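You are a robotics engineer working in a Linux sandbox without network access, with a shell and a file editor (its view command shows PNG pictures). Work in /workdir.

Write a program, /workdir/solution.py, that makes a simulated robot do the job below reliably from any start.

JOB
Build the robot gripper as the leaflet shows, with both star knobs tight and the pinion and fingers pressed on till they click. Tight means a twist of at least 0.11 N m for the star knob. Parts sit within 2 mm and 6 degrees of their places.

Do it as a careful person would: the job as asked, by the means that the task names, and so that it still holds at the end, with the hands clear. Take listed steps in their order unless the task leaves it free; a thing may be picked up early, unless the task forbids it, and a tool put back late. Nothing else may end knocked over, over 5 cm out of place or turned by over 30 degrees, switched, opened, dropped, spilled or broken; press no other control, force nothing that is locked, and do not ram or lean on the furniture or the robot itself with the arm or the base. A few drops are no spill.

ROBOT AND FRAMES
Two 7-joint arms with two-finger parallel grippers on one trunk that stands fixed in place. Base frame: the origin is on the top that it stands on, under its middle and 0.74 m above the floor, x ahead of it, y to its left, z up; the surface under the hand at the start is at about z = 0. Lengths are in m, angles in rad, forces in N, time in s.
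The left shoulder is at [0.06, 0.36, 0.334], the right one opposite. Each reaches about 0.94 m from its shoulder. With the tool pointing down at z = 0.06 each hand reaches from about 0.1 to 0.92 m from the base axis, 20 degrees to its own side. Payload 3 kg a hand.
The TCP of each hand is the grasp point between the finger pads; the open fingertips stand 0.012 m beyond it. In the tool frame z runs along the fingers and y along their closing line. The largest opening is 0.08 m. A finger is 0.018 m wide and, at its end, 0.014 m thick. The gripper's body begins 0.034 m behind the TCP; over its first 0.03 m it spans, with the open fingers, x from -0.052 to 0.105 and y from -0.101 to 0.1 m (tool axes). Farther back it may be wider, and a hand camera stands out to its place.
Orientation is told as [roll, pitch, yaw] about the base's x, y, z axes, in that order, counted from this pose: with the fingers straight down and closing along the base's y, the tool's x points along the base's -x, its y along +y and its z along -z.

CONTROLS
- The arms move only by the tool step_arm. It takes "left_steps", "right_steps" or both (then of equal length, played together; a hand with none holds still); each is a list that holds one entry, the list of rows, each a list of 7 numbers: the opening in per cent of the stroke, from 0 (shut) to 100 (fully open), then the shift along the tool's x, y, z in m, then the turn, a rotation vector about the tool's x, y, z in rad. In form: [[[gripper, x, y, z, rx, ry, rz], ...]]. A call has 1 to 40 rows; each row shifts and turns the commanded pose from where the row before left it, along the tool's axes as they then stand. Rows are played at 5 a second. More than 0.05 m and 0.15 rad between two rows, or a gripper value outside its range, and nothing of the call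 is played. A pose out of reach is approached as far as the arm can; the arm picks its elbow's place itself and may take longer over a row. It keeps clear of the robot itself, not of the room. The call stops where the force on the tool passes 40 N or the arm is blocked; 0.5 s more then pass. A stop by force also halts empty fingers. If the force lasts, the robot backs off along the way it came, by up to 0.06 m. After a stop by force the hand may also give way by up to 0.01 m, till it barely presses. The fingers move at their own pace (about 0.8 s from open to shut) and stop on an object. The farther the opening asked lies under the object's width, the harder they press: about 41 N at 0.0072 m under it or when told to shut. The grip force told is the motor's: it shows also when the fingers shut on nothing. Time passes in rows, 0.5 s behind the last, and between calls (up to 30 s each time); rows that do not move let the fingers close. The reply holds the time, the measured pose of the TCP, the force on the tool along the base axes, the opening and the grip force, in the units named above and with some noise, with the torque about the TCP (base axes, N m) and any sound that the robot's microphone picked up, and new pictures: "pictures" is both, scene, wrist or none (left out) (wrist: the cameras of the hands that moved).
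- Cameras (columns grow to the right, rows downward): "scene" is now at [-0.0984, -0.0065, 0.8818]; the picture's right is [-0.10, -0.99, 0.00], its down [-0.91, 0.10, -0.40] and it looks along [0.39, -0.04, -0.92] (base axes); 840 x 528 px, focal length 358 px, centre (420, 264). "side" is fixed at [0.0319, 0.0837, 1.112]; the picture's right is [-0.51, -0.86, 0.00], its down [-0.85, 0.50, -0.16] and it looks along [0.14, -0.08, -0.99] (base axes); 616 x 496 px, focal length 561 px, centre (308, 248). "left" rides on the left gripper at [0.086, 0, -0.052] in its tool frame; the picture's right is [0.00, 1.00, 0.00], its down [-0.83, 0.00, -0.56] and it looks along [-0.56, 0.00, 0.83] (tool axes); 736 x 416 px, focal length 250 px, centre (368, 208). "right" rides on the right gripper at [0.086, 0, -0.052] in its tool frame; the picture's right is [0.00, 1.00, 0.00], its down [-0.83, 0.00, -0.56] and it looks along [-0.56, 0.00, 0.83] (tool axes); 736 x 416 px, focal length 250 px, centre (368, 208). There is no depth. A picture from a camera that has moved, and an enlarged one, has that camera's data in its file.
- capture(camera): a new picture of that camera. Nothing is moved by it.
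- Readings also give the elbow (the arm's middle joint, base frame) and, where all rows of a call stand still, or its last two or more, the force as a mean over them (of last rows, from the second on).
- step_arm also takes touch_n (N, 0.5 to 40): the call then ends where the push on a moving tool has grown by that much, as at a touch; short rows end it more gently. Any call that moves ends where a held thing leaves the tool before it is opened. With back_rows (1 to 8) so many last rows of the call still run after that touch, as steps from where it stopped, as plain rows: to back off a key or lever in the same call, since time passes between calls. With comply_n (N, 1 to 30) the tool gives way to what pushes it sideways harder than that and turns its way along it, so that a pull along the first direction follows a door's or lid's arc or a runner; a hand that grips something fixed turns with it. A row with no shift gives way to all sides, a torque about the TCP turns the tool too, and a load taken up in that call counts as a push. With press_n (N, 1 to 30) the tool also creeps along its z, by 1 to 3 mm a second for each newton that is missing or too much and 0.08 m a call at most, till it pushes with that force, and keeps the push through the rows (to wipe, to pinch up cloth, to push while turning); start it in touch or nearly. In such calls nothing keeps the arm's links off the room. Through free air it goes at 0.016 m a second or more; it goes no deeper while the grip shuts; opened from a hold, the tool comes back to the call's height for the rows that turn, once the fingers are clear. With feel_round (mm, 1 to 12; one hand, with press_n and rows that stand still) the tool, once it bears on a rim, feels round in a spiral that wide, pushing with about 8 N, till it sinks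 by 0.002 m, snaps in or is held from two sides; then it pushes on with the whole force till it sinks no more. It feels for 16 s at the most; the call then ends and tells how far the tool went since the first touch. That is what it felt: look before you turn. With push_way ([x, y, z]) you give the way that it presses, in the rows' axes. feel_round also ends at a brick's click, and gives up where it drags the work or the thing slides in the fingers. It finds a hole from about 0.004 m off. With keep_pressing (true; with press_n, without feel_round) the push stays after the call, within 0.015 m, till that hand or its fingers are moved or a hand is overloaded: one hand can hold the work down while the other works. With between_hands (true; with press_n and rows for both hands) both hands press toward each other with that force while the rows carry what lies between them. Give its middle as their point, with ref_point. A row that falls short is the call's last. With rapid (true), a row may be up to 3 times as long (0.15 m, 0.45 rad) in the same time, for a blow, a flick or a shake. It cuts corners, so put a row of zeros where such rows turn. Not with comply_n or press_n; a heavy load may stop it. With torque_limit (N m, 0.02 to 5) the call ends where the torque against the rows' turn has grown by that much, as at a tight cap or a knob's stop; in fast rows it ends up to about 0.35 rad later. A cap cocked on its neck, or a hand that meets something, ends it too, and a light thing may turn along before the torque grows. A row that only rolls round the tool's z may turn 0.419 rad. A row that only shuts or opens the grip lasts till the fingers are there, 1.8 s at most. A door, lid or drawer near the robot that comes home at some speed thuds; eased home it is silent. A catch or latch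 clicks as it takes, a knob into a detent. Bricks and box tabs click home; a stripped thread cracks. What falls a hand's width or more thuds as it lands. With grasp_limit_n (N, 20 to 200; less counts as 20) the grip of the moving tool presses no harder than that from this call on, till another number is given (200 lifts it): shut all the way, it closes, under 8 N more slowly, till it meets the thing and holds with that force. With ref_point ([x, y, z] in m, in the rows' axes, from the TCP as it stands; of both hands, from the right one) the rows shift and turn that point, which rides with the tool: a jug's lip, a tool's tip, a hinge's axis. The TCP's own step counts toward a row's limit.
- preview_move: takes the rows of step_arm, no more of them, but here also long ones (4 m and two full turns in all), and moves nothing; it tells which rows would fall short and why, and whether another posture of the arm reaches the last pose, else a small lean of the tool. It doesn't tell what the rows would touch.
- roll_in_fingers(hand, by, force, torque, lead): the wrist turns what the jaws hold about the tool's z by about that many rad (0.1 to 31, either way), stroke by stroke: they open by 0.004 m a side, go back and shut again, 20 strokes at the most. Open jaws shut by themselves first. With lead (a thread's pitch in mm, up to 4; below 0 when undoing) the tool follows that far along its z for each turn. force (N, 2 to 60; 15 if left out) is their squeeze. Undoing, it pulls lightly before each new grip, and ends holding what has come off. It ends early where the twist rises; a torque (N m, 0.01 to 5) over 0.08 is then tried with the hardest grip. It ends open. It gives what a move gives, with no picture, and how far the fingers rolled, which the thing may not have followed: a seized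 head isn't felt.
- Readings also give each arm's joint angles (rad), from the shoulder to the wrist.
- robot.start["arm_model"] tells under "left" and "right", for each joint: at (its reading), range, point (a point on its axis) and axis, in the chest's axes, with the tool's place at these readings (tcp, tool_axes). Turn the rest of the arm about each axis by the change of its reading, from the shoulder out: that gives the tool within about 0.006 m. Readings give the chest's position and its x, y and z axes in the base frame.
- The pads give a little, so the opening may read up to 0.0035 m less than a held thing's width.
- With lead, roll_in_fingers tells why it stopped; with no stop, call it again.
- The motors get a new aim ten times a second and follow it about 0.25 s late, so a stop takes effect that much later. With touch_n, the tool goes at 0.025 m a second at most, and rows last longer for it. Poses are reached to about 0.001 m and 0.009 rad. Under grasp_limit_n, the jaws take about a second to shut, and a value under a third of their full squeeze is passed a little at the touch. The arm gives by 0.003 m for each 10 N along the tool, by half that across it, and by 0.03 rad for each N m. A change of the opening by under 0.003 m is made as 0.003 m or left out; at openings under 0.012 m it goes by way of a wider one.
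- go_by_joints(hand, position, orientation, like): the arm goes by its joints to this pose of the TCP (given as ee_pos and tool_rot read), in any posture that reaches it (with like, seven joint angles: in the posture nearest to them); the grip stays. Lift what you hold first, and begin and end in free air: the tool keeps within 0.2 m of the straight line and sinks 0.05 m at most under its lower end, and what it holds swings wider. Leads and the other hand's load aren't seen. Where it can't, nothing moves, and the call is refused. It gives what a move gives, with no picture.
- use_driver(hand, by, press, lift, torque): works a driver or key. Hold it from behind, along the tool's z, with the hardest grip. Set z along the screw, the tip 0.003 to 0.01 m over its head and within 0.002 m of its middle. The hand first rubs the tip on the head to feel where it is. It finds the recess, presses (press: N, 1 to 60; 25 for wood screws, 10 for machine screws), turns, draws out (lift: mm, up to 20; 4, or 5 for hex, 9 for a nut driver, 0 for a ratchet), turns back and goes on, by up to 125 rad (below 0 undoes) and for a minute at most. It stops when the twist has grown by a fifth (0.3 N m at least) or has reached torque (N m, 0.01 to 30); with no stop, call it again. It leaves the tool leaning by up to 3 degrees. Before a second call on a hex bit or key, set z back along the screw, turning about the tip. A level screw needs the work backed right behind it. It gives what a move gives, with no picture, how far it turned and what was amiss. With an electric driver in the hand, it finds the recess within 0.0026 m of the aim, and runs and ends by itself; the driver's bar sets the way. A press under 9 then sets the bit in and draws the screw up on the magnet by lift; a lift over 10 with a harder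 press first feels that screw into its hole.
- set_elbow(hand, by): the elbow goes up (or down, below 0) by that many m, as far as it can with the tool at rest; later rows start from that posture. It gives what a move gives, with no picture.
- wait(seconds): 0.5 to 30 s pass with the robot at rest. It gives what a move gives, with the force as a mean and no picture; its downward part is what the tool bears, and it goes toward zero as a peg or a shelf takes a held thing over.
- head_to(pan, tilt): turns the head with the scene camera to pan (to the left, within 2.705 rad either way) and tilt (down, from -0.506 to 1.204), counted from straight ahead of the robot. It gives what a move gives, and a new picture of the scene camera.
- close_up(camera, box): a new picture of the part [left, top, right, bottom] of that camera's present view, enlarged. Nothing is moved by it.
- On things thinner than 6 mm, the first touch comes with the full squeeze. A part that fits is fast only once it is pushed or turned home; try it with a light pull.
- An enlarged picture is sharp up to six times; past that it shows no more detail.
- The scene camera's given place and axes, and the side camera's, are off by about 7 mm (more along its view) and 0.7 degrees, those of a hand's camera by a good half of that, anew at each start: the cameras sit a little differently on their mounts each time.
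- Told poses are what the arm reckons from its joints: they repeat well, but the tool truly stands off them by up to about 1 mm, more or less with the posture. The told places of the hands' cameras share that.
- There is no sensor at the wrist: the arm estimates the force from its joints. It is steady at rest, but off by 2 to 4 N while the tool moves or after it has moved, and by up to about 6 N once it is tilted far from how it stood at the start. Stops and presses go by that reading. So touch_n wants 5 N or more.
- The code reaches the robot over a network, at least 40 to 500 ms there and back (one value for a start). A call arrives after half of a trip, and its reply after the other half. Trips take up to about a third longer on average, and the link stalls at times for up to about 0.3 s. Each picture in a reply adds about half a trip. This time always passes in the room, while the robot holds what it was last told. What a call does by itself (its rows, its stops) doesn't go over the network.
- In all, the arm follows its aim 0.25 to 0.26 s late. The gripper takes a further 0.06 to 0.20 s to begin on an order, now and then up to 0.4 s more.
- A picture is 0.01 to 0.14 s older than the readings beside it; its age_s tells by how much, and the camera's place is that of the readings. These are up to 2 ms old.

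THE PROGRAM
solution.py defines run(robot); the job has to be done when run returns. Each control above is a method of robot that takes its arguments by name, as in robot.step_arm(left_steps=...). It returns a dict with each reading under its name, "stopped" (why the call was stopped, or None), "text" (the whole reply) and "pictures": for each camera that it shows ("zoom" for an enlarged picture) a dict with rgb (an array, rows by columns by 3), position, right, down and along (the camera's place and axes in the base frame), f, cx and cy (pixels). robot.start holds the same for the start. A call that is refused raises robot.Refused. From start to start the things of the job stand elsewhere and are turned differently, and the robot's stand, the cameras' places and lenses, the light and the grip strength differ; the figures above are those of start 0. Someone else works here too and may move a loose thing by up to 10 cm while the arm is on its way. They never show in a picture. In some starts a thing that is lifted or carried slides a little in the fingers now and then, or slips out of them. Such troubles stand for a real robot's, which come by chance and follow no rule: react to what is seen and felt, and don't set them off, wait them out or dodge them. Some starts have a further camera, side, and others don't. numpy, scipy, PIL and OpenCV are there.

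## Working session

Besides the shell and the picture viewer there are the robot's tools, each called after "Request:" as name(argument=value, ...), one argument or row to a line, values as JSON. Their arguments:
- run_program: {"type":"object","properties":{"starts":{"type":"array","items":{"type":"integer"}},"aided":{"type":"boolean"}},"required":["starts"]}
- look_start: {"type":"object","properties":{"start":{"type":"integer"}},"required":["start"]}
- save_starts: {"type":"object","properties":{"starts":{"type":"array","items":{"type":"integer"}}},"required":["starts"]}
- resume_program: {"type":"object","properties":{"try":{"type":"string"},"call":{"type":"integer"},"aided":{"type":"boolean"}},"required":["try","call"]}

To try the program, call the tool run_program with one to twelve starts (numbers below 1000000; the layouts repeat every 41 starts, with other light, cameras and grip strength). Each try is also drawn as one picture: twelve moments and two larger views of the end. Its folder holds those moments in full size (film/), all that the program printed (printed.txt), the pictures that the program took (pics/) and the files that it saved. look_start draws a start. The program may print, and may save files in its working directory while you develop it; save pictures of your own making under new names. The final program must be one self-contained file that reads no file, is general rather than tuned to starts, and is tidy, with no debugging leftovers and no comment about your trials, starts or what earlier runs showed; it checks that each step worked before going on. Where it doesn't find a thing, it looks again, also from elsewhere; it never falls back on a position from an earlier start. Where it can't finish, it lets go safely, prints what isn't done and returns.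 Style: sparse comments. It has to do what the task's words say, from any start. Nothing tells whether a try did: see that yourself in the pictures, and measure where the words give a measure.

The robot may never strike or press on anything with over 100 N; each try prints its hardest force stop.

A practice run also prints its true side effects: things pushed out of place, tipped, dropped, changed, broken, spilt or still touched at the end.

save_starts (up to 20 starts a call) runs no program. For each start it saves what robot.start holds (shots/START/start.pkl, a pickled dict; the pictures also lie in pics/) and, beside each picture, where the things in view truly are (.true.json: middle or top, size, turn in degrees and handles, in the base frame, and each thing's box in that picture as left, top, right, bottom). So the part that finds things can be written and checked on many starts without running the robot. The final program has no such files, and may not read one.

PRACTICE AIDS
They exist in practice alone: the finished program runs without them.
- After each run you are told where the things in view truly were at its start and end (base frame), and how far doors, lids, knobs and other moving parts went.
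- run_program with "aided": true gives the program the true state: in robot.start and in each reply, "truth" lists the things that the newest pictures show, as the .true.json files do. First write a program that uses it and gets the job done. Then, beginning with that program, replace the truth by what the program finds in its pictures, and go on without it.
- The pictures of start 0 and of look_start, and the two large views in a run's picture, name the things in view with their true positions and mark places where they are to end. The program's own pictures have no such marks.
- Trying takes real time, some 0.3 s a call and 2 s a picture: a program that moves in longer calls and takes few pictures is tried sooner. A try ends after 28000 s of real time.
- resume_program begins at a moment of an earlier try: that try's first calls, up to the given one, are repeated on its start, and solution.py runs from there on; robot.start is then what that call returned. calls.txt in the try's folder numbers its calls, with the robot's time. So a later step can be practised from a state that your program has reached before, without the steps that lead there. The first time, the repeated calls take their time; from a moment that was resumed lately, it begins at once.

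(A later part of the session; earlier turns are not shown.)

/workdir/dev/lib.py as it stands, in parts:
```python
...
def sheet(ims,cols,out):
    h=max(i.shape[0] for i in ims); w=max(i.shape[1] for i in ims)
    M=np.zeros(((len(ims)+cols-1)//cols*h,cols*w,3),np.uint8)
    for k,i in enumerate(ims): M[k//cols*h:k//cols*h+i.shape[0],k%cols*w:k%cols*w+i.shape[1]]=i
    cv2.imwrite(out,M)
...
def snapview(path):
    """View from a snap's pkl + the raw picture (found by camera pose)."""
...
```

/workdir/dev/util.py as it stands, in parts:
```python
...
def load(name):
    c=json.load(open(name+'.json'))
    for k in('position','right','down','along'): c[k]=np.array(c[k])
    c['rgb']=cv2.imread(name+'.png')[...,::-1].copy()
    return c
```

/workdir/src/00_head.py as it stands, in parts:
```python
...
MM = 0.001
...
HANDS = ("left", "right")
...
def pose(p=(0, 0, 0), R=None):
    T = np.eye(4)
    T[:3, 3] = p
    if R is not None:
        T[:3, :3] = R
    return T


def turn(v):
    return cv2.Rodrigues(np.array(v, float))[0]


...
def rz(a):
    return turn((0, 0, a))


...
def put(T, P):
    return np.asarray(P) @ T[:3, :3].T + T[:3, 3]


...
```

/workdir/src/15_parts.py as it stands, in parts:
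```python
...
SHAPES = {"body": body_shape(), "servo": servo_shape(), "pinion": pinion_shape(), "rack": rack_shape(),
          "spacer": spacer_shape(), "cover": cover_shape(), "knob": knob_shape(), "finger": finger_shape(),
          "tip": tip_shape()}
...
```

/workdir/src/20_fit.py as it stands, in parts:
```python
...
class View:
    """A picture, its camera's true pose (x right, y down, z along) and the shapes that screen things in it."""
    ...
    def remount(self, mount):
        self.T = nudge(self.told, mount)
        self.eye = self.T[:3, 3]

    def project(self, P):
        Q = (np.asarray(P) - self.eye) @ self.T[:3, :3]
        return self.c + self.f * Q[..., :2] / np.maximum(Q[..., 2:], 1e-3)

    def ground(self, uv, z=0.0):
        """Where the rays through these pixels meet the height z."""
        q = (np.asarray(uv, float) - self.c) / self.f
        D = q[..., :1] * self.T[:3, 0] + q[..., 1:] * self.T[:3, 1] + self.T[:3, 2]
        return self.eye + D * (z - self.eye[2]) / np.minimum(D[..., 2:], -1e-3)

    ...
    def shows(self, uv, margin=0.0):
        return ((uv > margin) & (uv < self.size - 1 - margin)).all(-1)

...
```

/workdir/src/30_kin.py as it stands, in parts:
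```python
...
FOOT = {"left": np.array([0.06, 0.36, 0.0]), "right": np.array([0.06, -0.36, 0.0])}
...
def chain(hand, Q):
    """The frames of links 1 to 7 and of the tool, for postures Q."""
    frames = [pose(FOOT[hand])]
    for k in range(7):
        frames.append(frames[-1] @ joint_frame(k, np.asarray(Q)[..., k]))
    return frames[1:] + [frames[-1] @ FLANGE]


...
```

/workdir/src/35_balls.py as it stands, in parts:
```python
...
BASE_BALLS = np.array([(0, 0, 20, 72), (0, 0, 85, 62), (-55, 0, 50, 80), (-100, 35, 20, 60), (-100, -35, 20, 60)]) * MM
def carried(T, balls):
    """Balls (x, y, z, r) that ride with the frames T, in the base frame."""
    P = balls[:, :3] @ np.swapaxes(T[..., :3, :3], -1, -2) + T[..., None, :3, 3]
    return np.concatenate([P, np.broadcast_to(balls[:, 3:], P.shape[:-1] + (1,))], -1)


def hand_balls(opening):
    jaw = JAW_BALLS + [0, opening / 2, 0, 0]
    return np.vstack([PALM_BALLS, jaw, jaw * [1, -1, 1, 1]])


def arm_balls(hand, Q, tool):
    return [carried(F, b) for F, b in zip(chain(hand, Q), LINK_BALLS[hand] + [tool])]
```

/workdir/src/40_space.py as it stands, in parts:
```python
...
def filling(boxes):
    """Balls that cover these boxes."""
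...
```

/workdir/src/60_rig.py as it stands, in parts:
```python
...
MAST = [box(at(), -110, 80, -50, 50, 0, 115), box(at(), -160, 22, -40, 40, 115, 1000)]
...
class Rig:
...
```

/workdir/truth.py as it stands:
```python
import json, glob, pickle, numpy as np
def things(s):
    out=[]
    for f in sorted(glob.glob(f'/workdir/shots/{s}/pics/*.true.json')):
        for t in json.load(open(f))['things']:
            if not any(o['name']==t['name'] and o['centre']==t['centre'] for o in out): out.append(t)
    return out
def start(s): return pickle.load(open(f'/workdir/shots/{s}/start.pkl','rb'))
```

View /workdir/v/a.png

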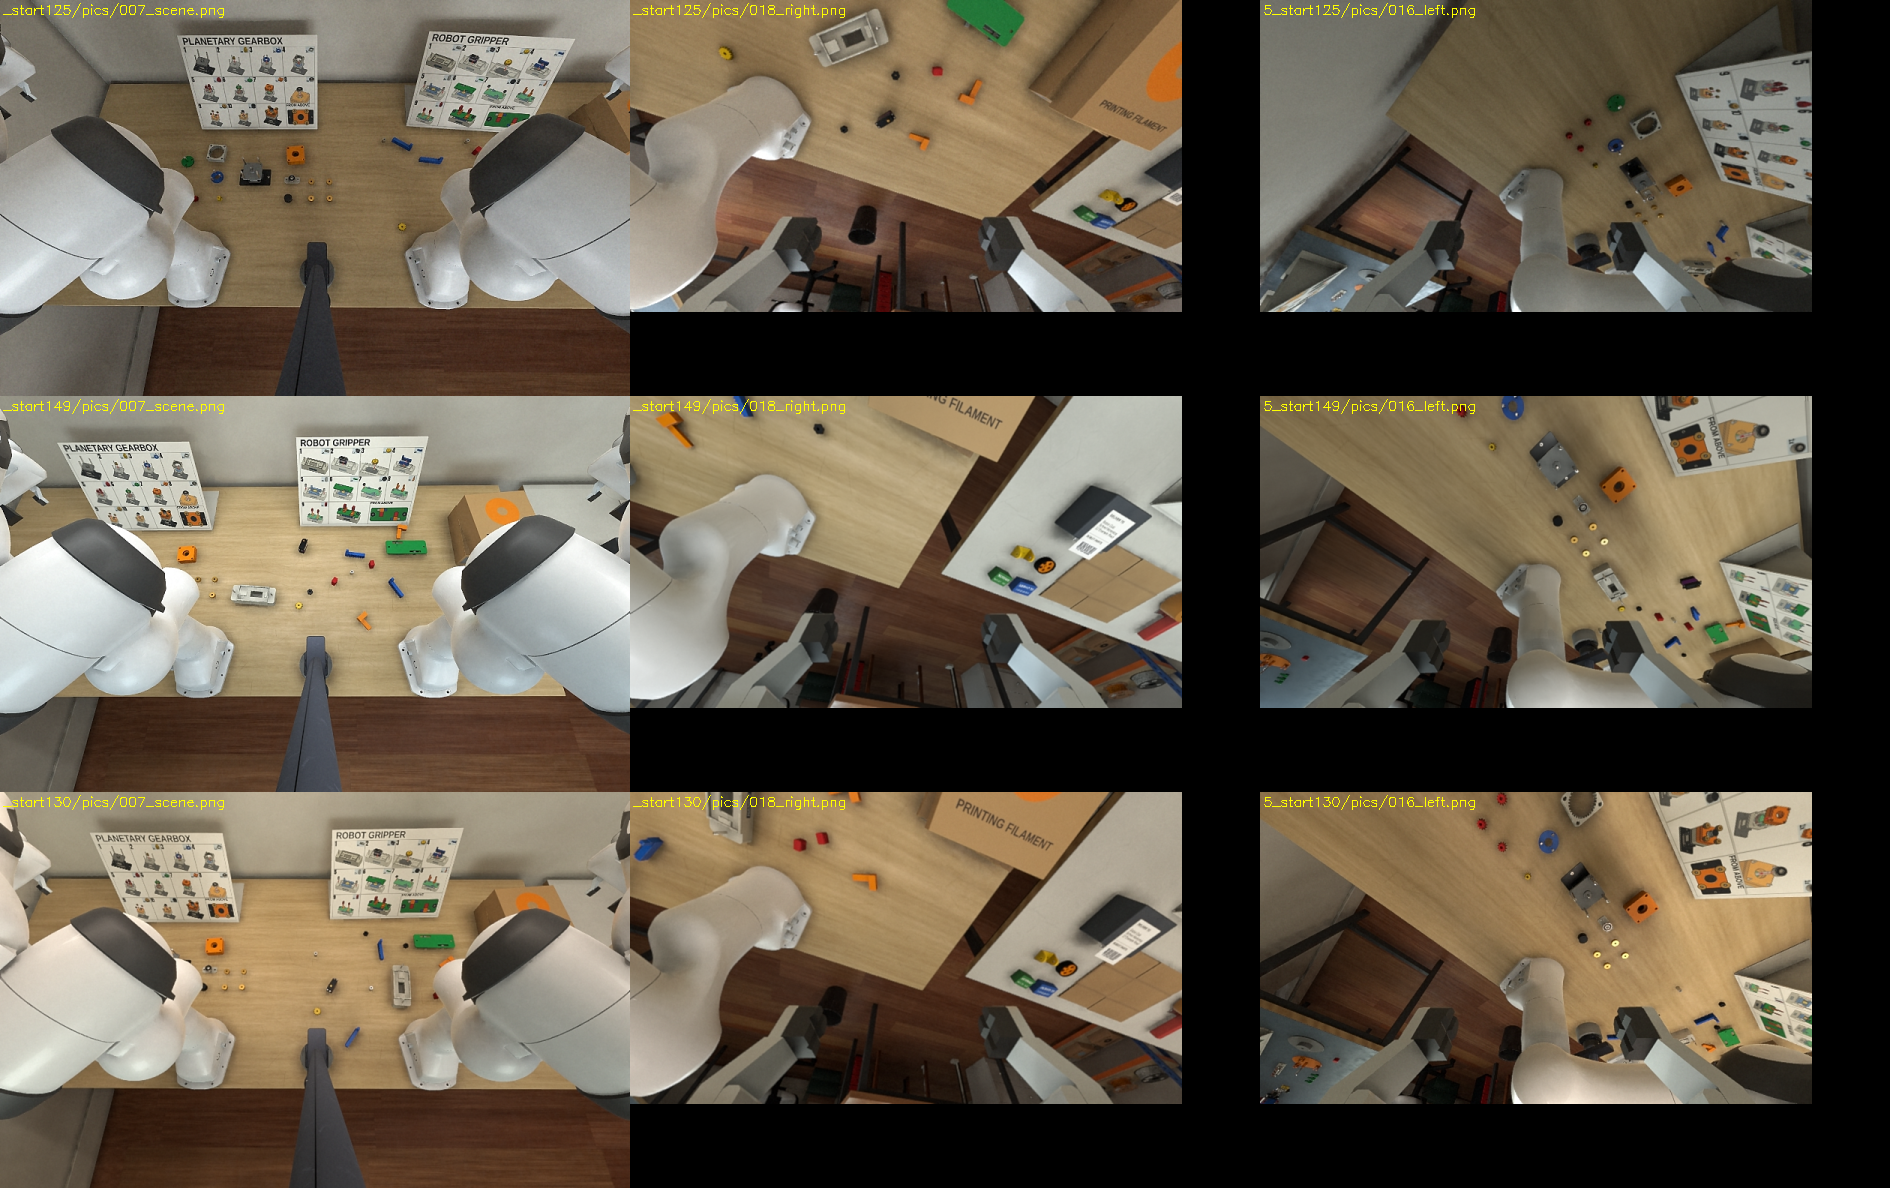

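View /workdir/v/b.png

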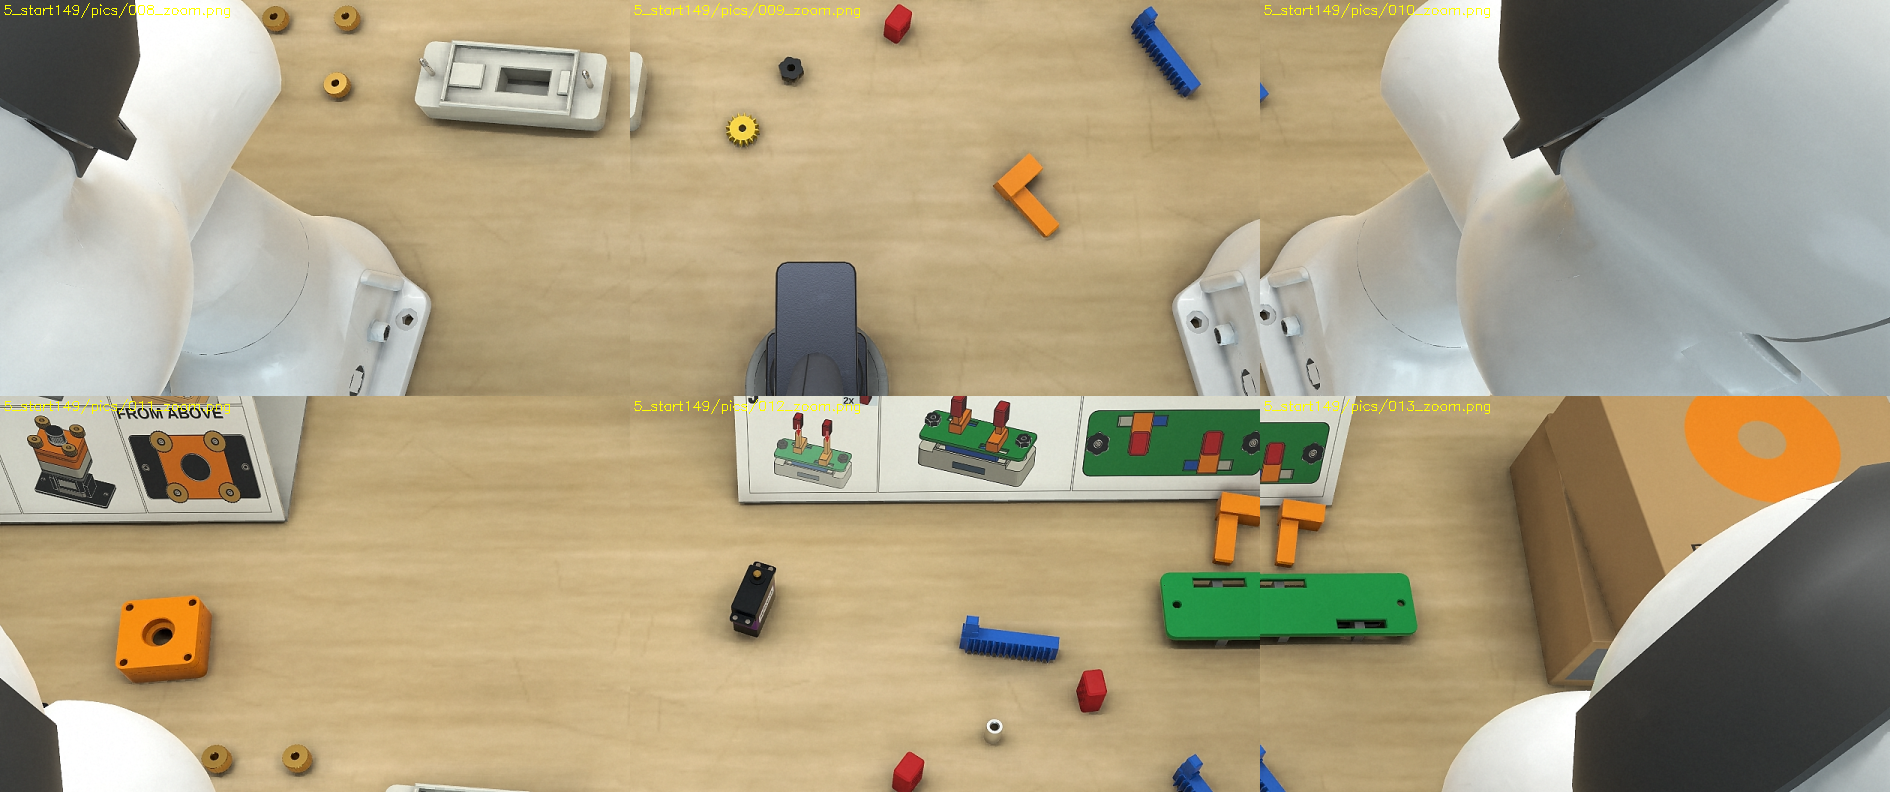

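```bash
cd /workdir/dev; cat util.py; cat > tr.py <<'E'
from lib import *
sys.path.insert(0,'/workdir')
from truth import things, start
NAMES = {"gripper body": "body", "servo": "servo", "slotted cover": "cover", "toothed rack": "rack", "spacer": "spacer",
         "finger tip": "tip", "pinion": "pinion", "star knob": "knob", "gripper finger": "finger"}
def true_parts(s):
    out=[]
    for t in things(s%41):
        c, yaw = np.array(t["centre"]), math.radians(t["yaw"])
        if t["name"] in NAMES:
            kind = NAMES[t["name"]]; R = rz(yaw)
            if kind == "finger" and t["tilt"] > 45: R = rz(yaw) @ turn((0, math.radians(t["tilt"]), 0))
            T = pose(c - R @ SHAPES[kind].middle, R)
            if t["tilt"] < 5: T[2, 3] = 0.012 * (kind == "cover")
            out.append((kind,T))
    return out
E
cat > t16.py <<'E'
from tr import *
import collections
acc=collections.defaultdict(list)
for f in sorted(glob.glob('/workdir/runs/01[34]*/s*_pick_*.pkl')):
    v,(T,)=snapview(f); kind=f.split('_')[-1][:-4]; sh=SHAPES[kind]
    m=np.zeros(v.rgb.shape[:2],np.uint8)
    for c,_ in sh.solids: cv2.fillConvexPoly(m,cv2.convexHull(np.round(v.project(put(T,c))).astype(np.int32)),1)
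    rgb=cv2.GaussianBlur(v.rgb.astype(np.float32),(0,0),1)+4
    t=np.median(rgb[m==0],0); p=rgb[cv2.erode(m,np.ones((5,5)))>0]/t
    u=np.c_[np.log(p[:,0]/p[:,1]),np.log(p[:,2]/p[:,1]),np.log(p.mean(1))]
    b=rgb[cv2.dilate(m,np.ones((5,5)))==0]/t;  b=np.c_[np.log(b[:,0]/b[:,1]),np.log(b[:,2]/b[:,1]),np.log(b.mean(1))]
    acc[kind].append(f"{f.split('/')[3][4:]:8s} {t} {np.percentile(u,[10,50,90],axis=0).T.round(2).tolist()} bg {np.percentile(b,[3,97],axis=0).T.round(2).tolist()}")
for k,l in acc.items():
    for x in l[:4]: print(k,x)
E
python t16.py
```

```text
import json, cv2, numpy as np
def load(name):
    c=json.load(open(name+'.json'))
    for k in('position','right','down','along'): c[k]=np.array(c[k])
    c['rgb']=cv2.imread(name+'.png')[...,::-1].copy()
    return c
servo start25  [132.121 117.175  86.957] [[-0.26, -0.2, 0.0], [-0.04, 0.32, 0.37], [-1.84, -1.44, -1.18]] bg [[-0.02, 0.02], [-0.03, 0.04], [-0.25, 0.18]]
servo start66  [134.383 111.671  78.899] [[-0.27, -0.22, 0.0], [-0.04, 0.35, 0.41], [-1.79, -1.64, -1.07]] bg [[-0.02, 0.01], [-0.02, 0.02], [-0.31, 0.31]]
servo start9   [134.575 116.854  85.888] [[-0.22, -0.17, -0.0], [-0.01, 0.33, 0.38], [-1.88, -1.03, -0.73]] bg [[-0.02, 0.03], [-0.04, 0.04], [-0.32, 0.15]]
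pinion start25  [132.748 135.275 125.892] [[-0.0, 0.0, 0.01], [-0.0, 0.0, 0.01], [0.17, 0.18, 0.21]] bg [[-0.02, 0.01], [-0.01, 0.01], [-0.25, 0.24]]
pinion start66  [168.81  140.576  99.024] [[0.03, 0.06, 0.15], [-2.63, -2.25, -1.23], [-0.82, -0.35, -0.05]] bg [[-0.03, 0.02], [-0.04, 0.02], [-0.57, 0.21]]
pinion start9   [123.597 107.821  78.915] [[0.02, 0.04, 0.15], [-2.07, -1.1, -0.94], [-0.97, -0.05, -0.0]] bg [[-0.02, 0.02], [-0.04, 0.03], [-0.19, 0.14]]
rack start25  [123.775 109.519  82.004] [[-1.23, -1.03, -0.63], [0.87, 0.96, 0.99], [-0.45, -0.32, -0.23]] bg [[-0.28, 0.01], [-0.03, 0.62], [-0.53, 0.16]]
rack start25  [129.911 114.924  84.712] [[-0.89, -0.83, -0.6], [0.79, 0.92, 0.94], [-0.79, -0.37, -0.15]] bg [[-0.07, 0.02], [-0.05, 0.12], [-0.91, 0.18]]
rack start66  [135.809 114.043  82.869] [[-1.35, -0.94, -0.46], [0.82, 0.95, 1.0], [-0.78, -0.49, -0.29]] bg [[-0.19, 0.01], [-0.04, 0.38], [-0.92, 0.24]]
rack start66  [137.715 114.325  80.877] [[-1.12, -0.91, -0.57], [0.75, 0.95, 0.99], [-0.82, -0.51, -0.25]] bg [[-0.03, 0.01], [-0.03, 0.06], [-0.58, 0.26]]
spacer start66  [127.134 101.737  70.217] [[-0.12, -0.01, 0.0], [-0.03, 0.01, 0.23], [-1.1, -0.23, 0.11]] bg [[-0.03, 0.02], [-0.03, 0.04], [-0.28, 0.53]]
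spacer start66  [148.311 119.346  83.521] [[-0.11, 0.01, 0.04], [-0.09, -0.02, 0.22], [-1.2, -0.42, 0.01]] bg [[-0.03, 0.02], [-0.05, 0.02], [-0.46, 0.38]]
spacer start9   [125.572 109.023  80.134] [[-0.16, -0.02, 0.01], [-0.05, 0.02, 0.31], [-0.72, -0.1, 0.67]] bg [[-1.04, 0.02], [-0.55, 0.03], [-1.02, 0.15]]
spacer start9   [104.038  90.362  65.445] [[-0.16, -0.02, 0.01], [-0.03, 0.02, 0.29], [-0.75, -0.08, 0.34]] bg [[-0.02, 0.02], [-0.03, 0.04], [-0.14, 0.22]]
cover start66  [156.424 131.068  93.207] [[-1.56, -1.25, -0.96], [-0.42, -0.34, -0.23], [-0.75, -0.63, -0.39]] bg [[-0.31, 0.01], [-0.06, 0.24], [-0.78, 0.33]]
knob start66  [128.473 102.856  72.176] [[-0.18, -0.14, 0.01], [-0.02, 0.27, 0.3], [-2.09, -1.55, -1.31]] bg [[-0.03, 0.04], [-0.07, 0.04], [-1.2, 0.32]]
```

```bash
cd /workdir/dev; cat > t17.py <<'E'
from tr import *
def feats(rgb):
    L=np.log(cv2.GaussianBlur(rgb.astype(np.float32),(0,0),0.9)+6)
    F=np.dstack([L[...,0]-L[...,1],L[...,2]-L[...,1],L.mean(2)])
    return F
ims=[]
for f in ['015_start149/pics/007_scene','015_start125/pics/007_scene','015_start130/pics/007_scene','015_start149/pics/012_zoom','015_start125/pics/012_zoom','015_start130/pics/012_zoom','015_start125/pics/018_right','015_start130/pics/018_right','015_start125/pics/016_left']:
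    p=load('/workdir/runs/'+f); F=feats(p['rgb']); v=View(p)
    g=v.ground(np.dstack(np.meshgrid(np.arange(v.size[0]),np.arange(v.size[1]))))
    S=F[(g[...,0]>0)&(g[...,0]<0.6)&(abs(g[...,1])<0.8)]
    S=S[(S[:,0]>0.03)&(S[:,0]<0.4)&(S[:,1]<-0.15)&(S[:,1]>-0.6)]
    t=np.median(S,0)
    for r in (0.1,0.05): t=np.median(S[np.linalg.norm(S[:,:2]-t[:2],axis=1)<r],0)
    print(f,t)
    D=F-t
    ims.append(np.clip(np.dstack([128+D[...,1]*500,128+D[...,2]*80,128+D[...,0]*600]),0,255).astype(np.uint8))
sheet([cv2.resize(i,None,fx=.75,fy=.75,interpolation=cv2.INTER_AREA) for i in ims],3,'/workdir/v/a.png')
E
python t17.py
```

```text
015_start149/pics/007_scene [ 0.118 -0.281  5.114]
015_start125/pics/007_scene [ 0.176 -0.34   4.61 ]
015_start130/pics/007_scene [ 0.196 -0.369  4.97 ]
015_start149/pics/012_zoom [ 0.118 -0.282  5.146]
015_start125/pics/012_zoom [ 0.18  -0.345  4.618]
015_start130/pics/012_zoom [ 0.196 -0.376  5.003]
015_start125/pics/018_right [ 0.175 -0.325  4.839]
015_start130/pics/018_right [ 0.184 -0.358  4.917]
015_start125/pics/016_left [ 0.139 -0.326  4.414]
```

View /workdir/v/a.png

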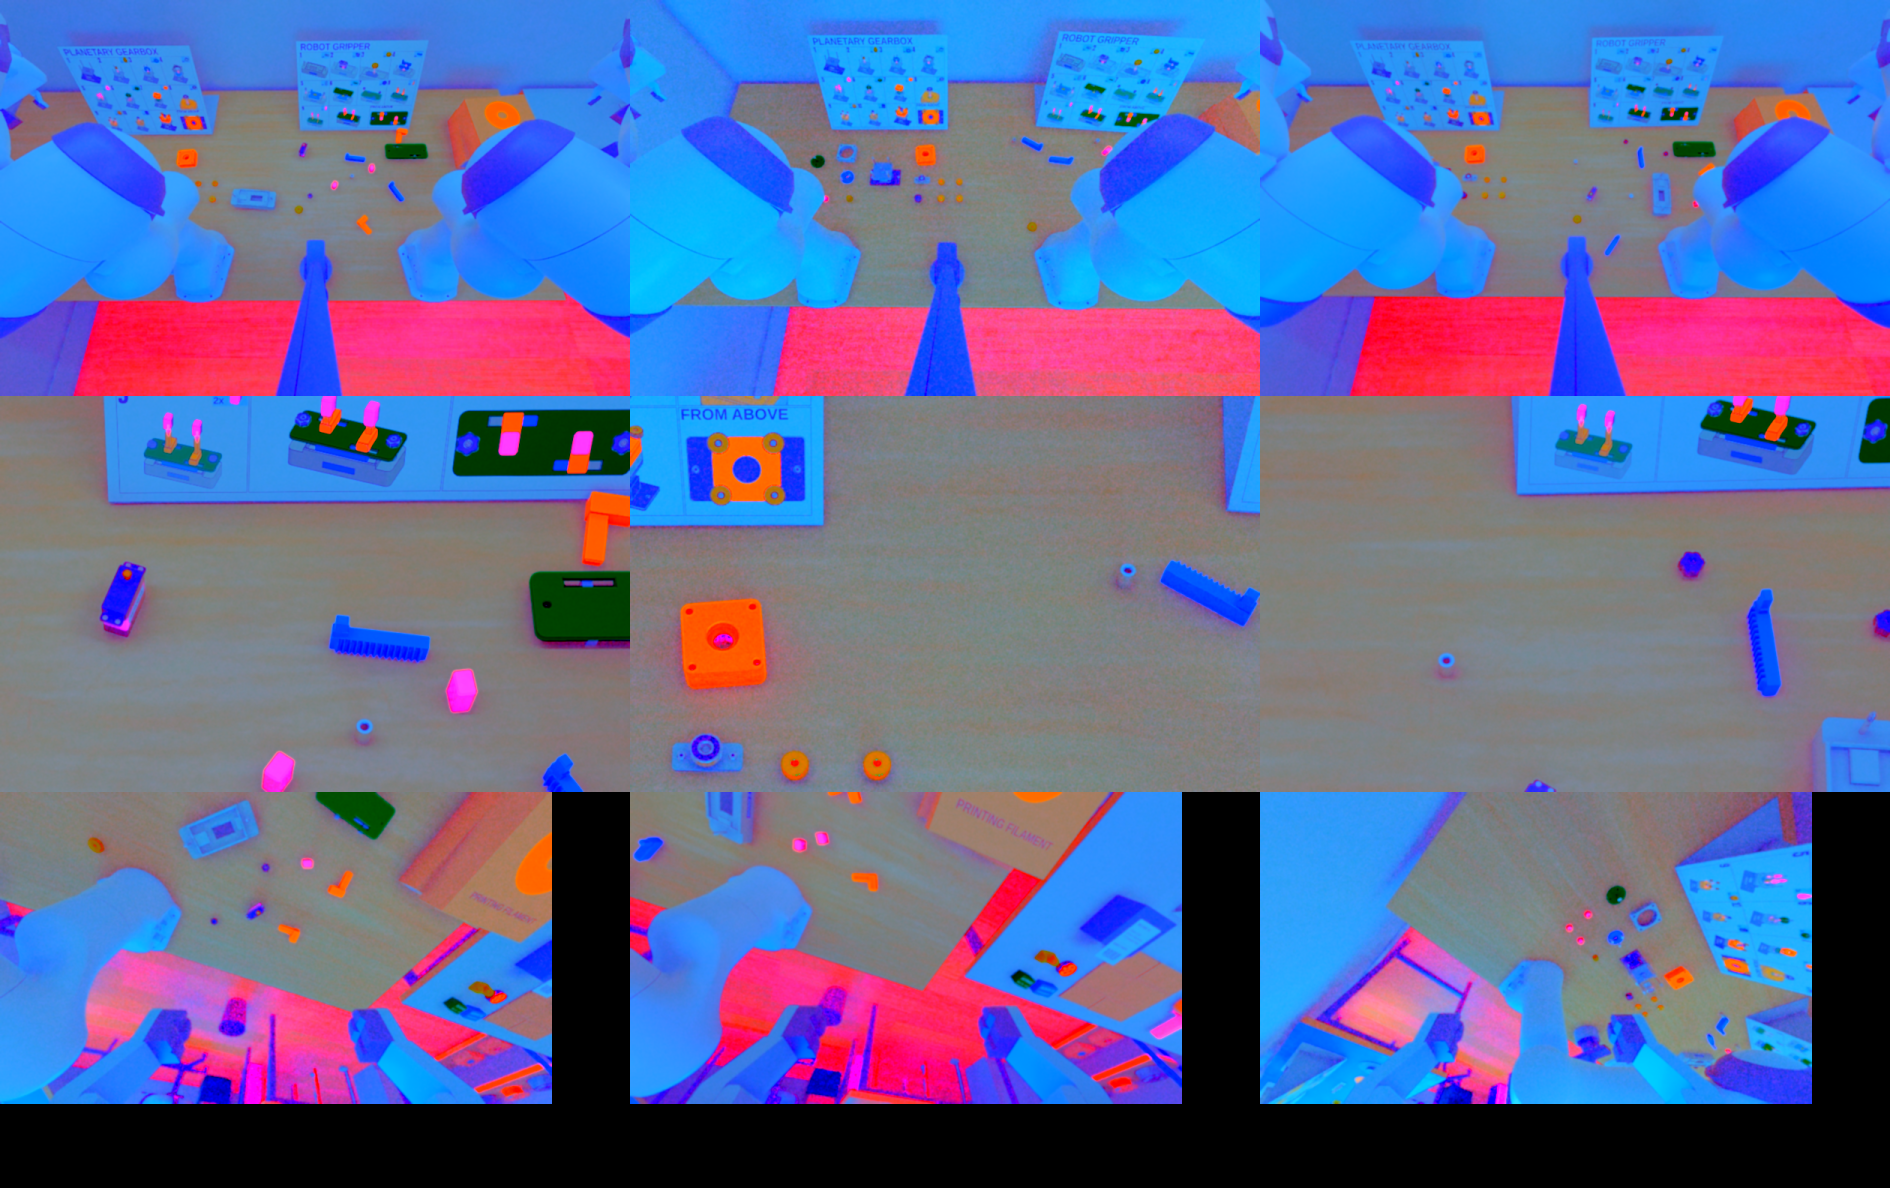

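```bash
cd /workdir/dev; cat > t18.py <<'E'
from tr import *
ims=[]
for s,f in [(5,'shots/5/pics/000_scene'),(16,'shots/16/pics/000_scene'),(10,'shots/10/pics/000_scene'),(14,'shots/14/pics/000_scene')]:
    t=[t for t in things(s) if 'orange' in t['name']][0]
    T=pose((*t['centre'][:2],0.14),rz(math.radians(t['yaw'])))
    v=View(load('/workdir/'+f))
    g=np.dstack([*np.meshgrid(np.arange(-150,150),np.arange(150,-150,-1)),np.zeros((300,300))])*MM
    im=cv2.remap(v.rgb[...,::-1],v.project(put(T,g)).astype(np.float32),None,cv2.INTER_CUBIC)
    cv2.rectangle(im,(45,45),(255,255),(0,255,0)); ims.append(cv2.resize(im,None,fx=1.5,fy=1.5))
sheet(ims,4,'/workdir/v/a.png')
v=View(load('/workdir/runs/015_start125/pics/007_scene')); print(v.ground(np.array([[111,81],[380,82]])/.75))
v=View(load('/workdir/runs/015_start149/pics/007_scene')); print(v.ground(np.array([[260,487-396],[563,695-396]])/.75))
v=View(load('/workdir/runs/015_start125/pics/016_left')); print(v.ground(np.array([[1387-1260,113],[1455-1260,2]])/.75))
E
python t18.py
```

```text
[[ 0.728  0.794  0.   ]
 [ 0.724 -0.253  0.   ]]
[[ 0.724  0.229  0.   ]
 [-0.094 -0.767  0.   ]]
[[-0.08   0.812  0.   ]
 [ 0.242  0.825  0.   ]]
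```

View /workdir/v/a.png

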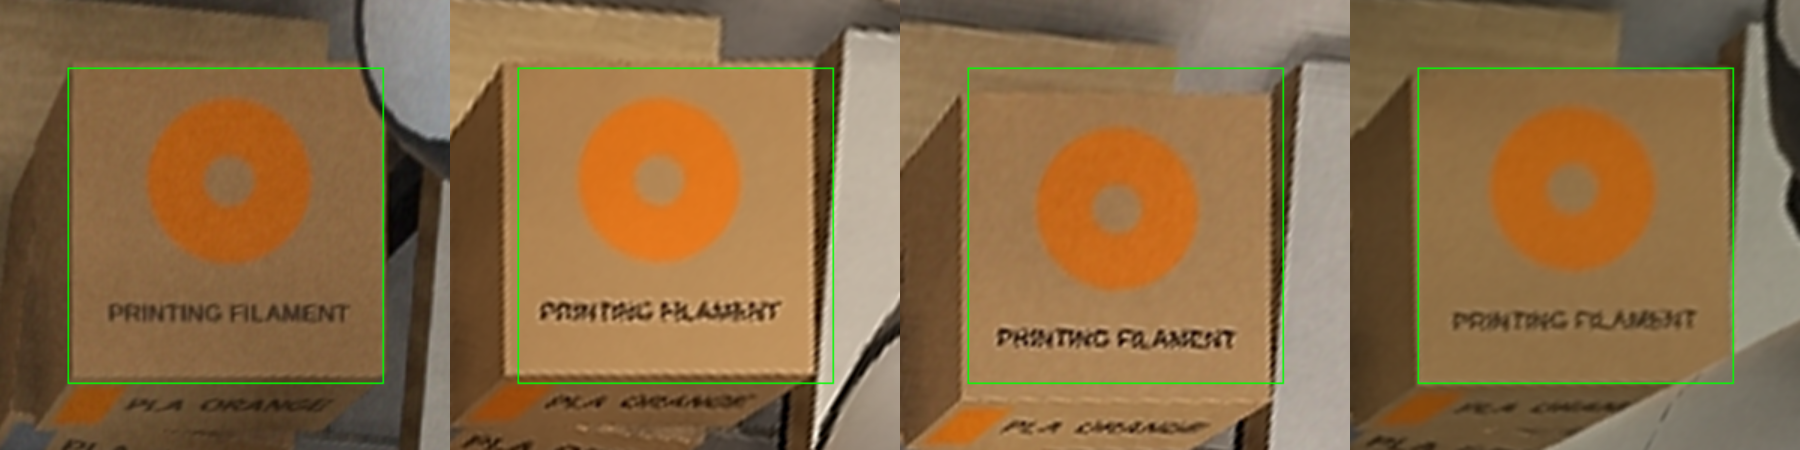

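```bash
cd /workdir/dev; cat > t19.py <<'E'
from tr import *
def trace(*a): pass
class R:
    Refused=KeyError
    def __init__(s,n): s.start=start(n)
rig=Rig(R(0))
P=np.array([put(T,SHAPES[k].middle) for s in range(41) for k,T in true_parts(s)])
def hid(eye,P,B):
    D=P-eye; L=(D**2).sum(1)
    t=np.clip((B[:,:3]-eye)@D.T/L,0,1)
    d=np.linalg.norm(eye+t[...,None]*D-B[:,None,:3],axis=2)
    out=np.linalg.norm(B[:,:3]-eye,axis=1)>B[:,3]+0.02
    return (d<B[:,3:]+0.01*t)[out].any(0)
sc=View(load('/workdir/runs/015_start149/pics/007_scene'))
for q1,q2,q4,t in [(0.9,-0.7,-2.5,0),(0.9,-0.45,-2.35,.45),(0.9,-0.3,-2.25,.45),(0.7,-0.3,-2.25,.45),(0.7,-0.45,-2.35,.5),(1.1,-0.3,-2.25,.45),(0.9,-0.15,-2.05,.5),(0.7,-0.15,-2.05,.5),(0.55,-0.3,-2.2,.5)]:
    Q={h:np.array([s*q1,q2,0,q4,0,q2-q4-t,0.8]) for h,s in zip(HANDS,(1,-1))}
    B=np.vstack([np.vstack(arm_balls(h,Q[h],hand_balls(0.08))+[carried(pose(FOOT[h]),BASE_BALLS)]) for h in HANDS]+[filling(MAST[:1])])
    vs=~hid(sc.eye,P,B); allv=vs.copy()
    for a in rig.arms:
        a.lens.told=chain(a.hand,Q[a.hand])[7]@a.camera; a.lens.remount(np.zeros(6))
        allv|=a.lens.shows(a.lens.project(P),12)&~hid(a.lens.eye,P,B)
    print((q1,q2,q4,t),'tcp',chain('left',Q['left'])[7][:3,3],'ymax',(B[:,1]+B[:,3]).max().round(2),'scene miss',(~vs).sum(),'all miss',(~allv).sum(),P[~allv][:,:2].round(2).tolist())
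E
python t19.py
```

```text
(0.9, -0.7, -2.5, 0) tcp [0.271 0.627 0.415] ymax 0.7 scene miss 29 all miss 20 [[0.07, -0.0], [0.28, -0.42], [0.22, -0.39], [0.08, -0.54], [0.31, 0.43], [0.3, -0.44], [0.24, -0.45], [0.21, -0.41], [0.24, -0.45], [0.09, -0.04], [0.28, -0.43], [0.26, -0.42], [0.18, -0.46], [0.23, -0.39], [0.27, -0.43], [0.25, -0.49], [0.17, -0.52], [0.24, 0.42], [0.1, -0.02], [0.09, 0.05]]
(0.9, -0.45, -2.35, 0.45) tcp [0.256 0.608 0.384] ymax 0.74 scene miss 28 all miss 4 [[0.07, -0.0], [0.09, -0.04], [0.1, -0.02], [0.09, 0.05]]
(0.9, -0.3, -2.25, 0.45) tcp [0.285 0.643 0.37 ] ymax 0.77 scene miss 28 all miss 4 [[0.07, -0.0], [0.09, -0.04], [0.1, -0.02], [0.09, 0.05]]
(0.7, -0.3, -2.25, 0.45) tcp [0.337 0.593 0.37 ] ymax 0.71 scene miss 30 all miss 4 [[0.07, -0.0], [0.09, -0.04], [0.1, -0.02], [0.09, 0.05]]
(0.7, -0.45, -2.35, 0.5) tcp [0.293 0.556 0.384] ymax 0.68 scene miss 30 all miss 4 [[0.07, -0.0], [0.09, -0.04], [0.1, -0.02], [0.09, 0.05]]
(1.1, -0.3, -2.25, 0.45) tcp [0.224 0.682 0.37 ] ymax 0.82 scene miss 26 all miss 4 [[0.07, -0.0], [0.09, -0.04], [0.1, -0.02], [0.09, 0.05]]
(0.9, -0.15, -2.05, 0.5) tcp [0.31  0.675 0.389] ymax 0.81 scene miss 28 all miss 4 [[0.07, -0.0], [0.09, -0.04], [0.1, -0.02], [0.09, 0.05]]
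(0.7, -0.15, -2.05, 0.5) tcp [0.368 0.619 0.389] ymax 0.74 scene miss 30 all miss 4 [[0.07, -0.0], [0.09, -0.04], [0.1, -0.02], [0.09, 0.05]]
(0.55, -0.3, -2.2, 0.5) tcp [0.361 0.545 0.39 ] ymax 0.66 scene miss 29 all miss 4 [[0.07, -0.0], [0.09, -0.04], [0.1, -0.02], [0.09, 0.05]]
```

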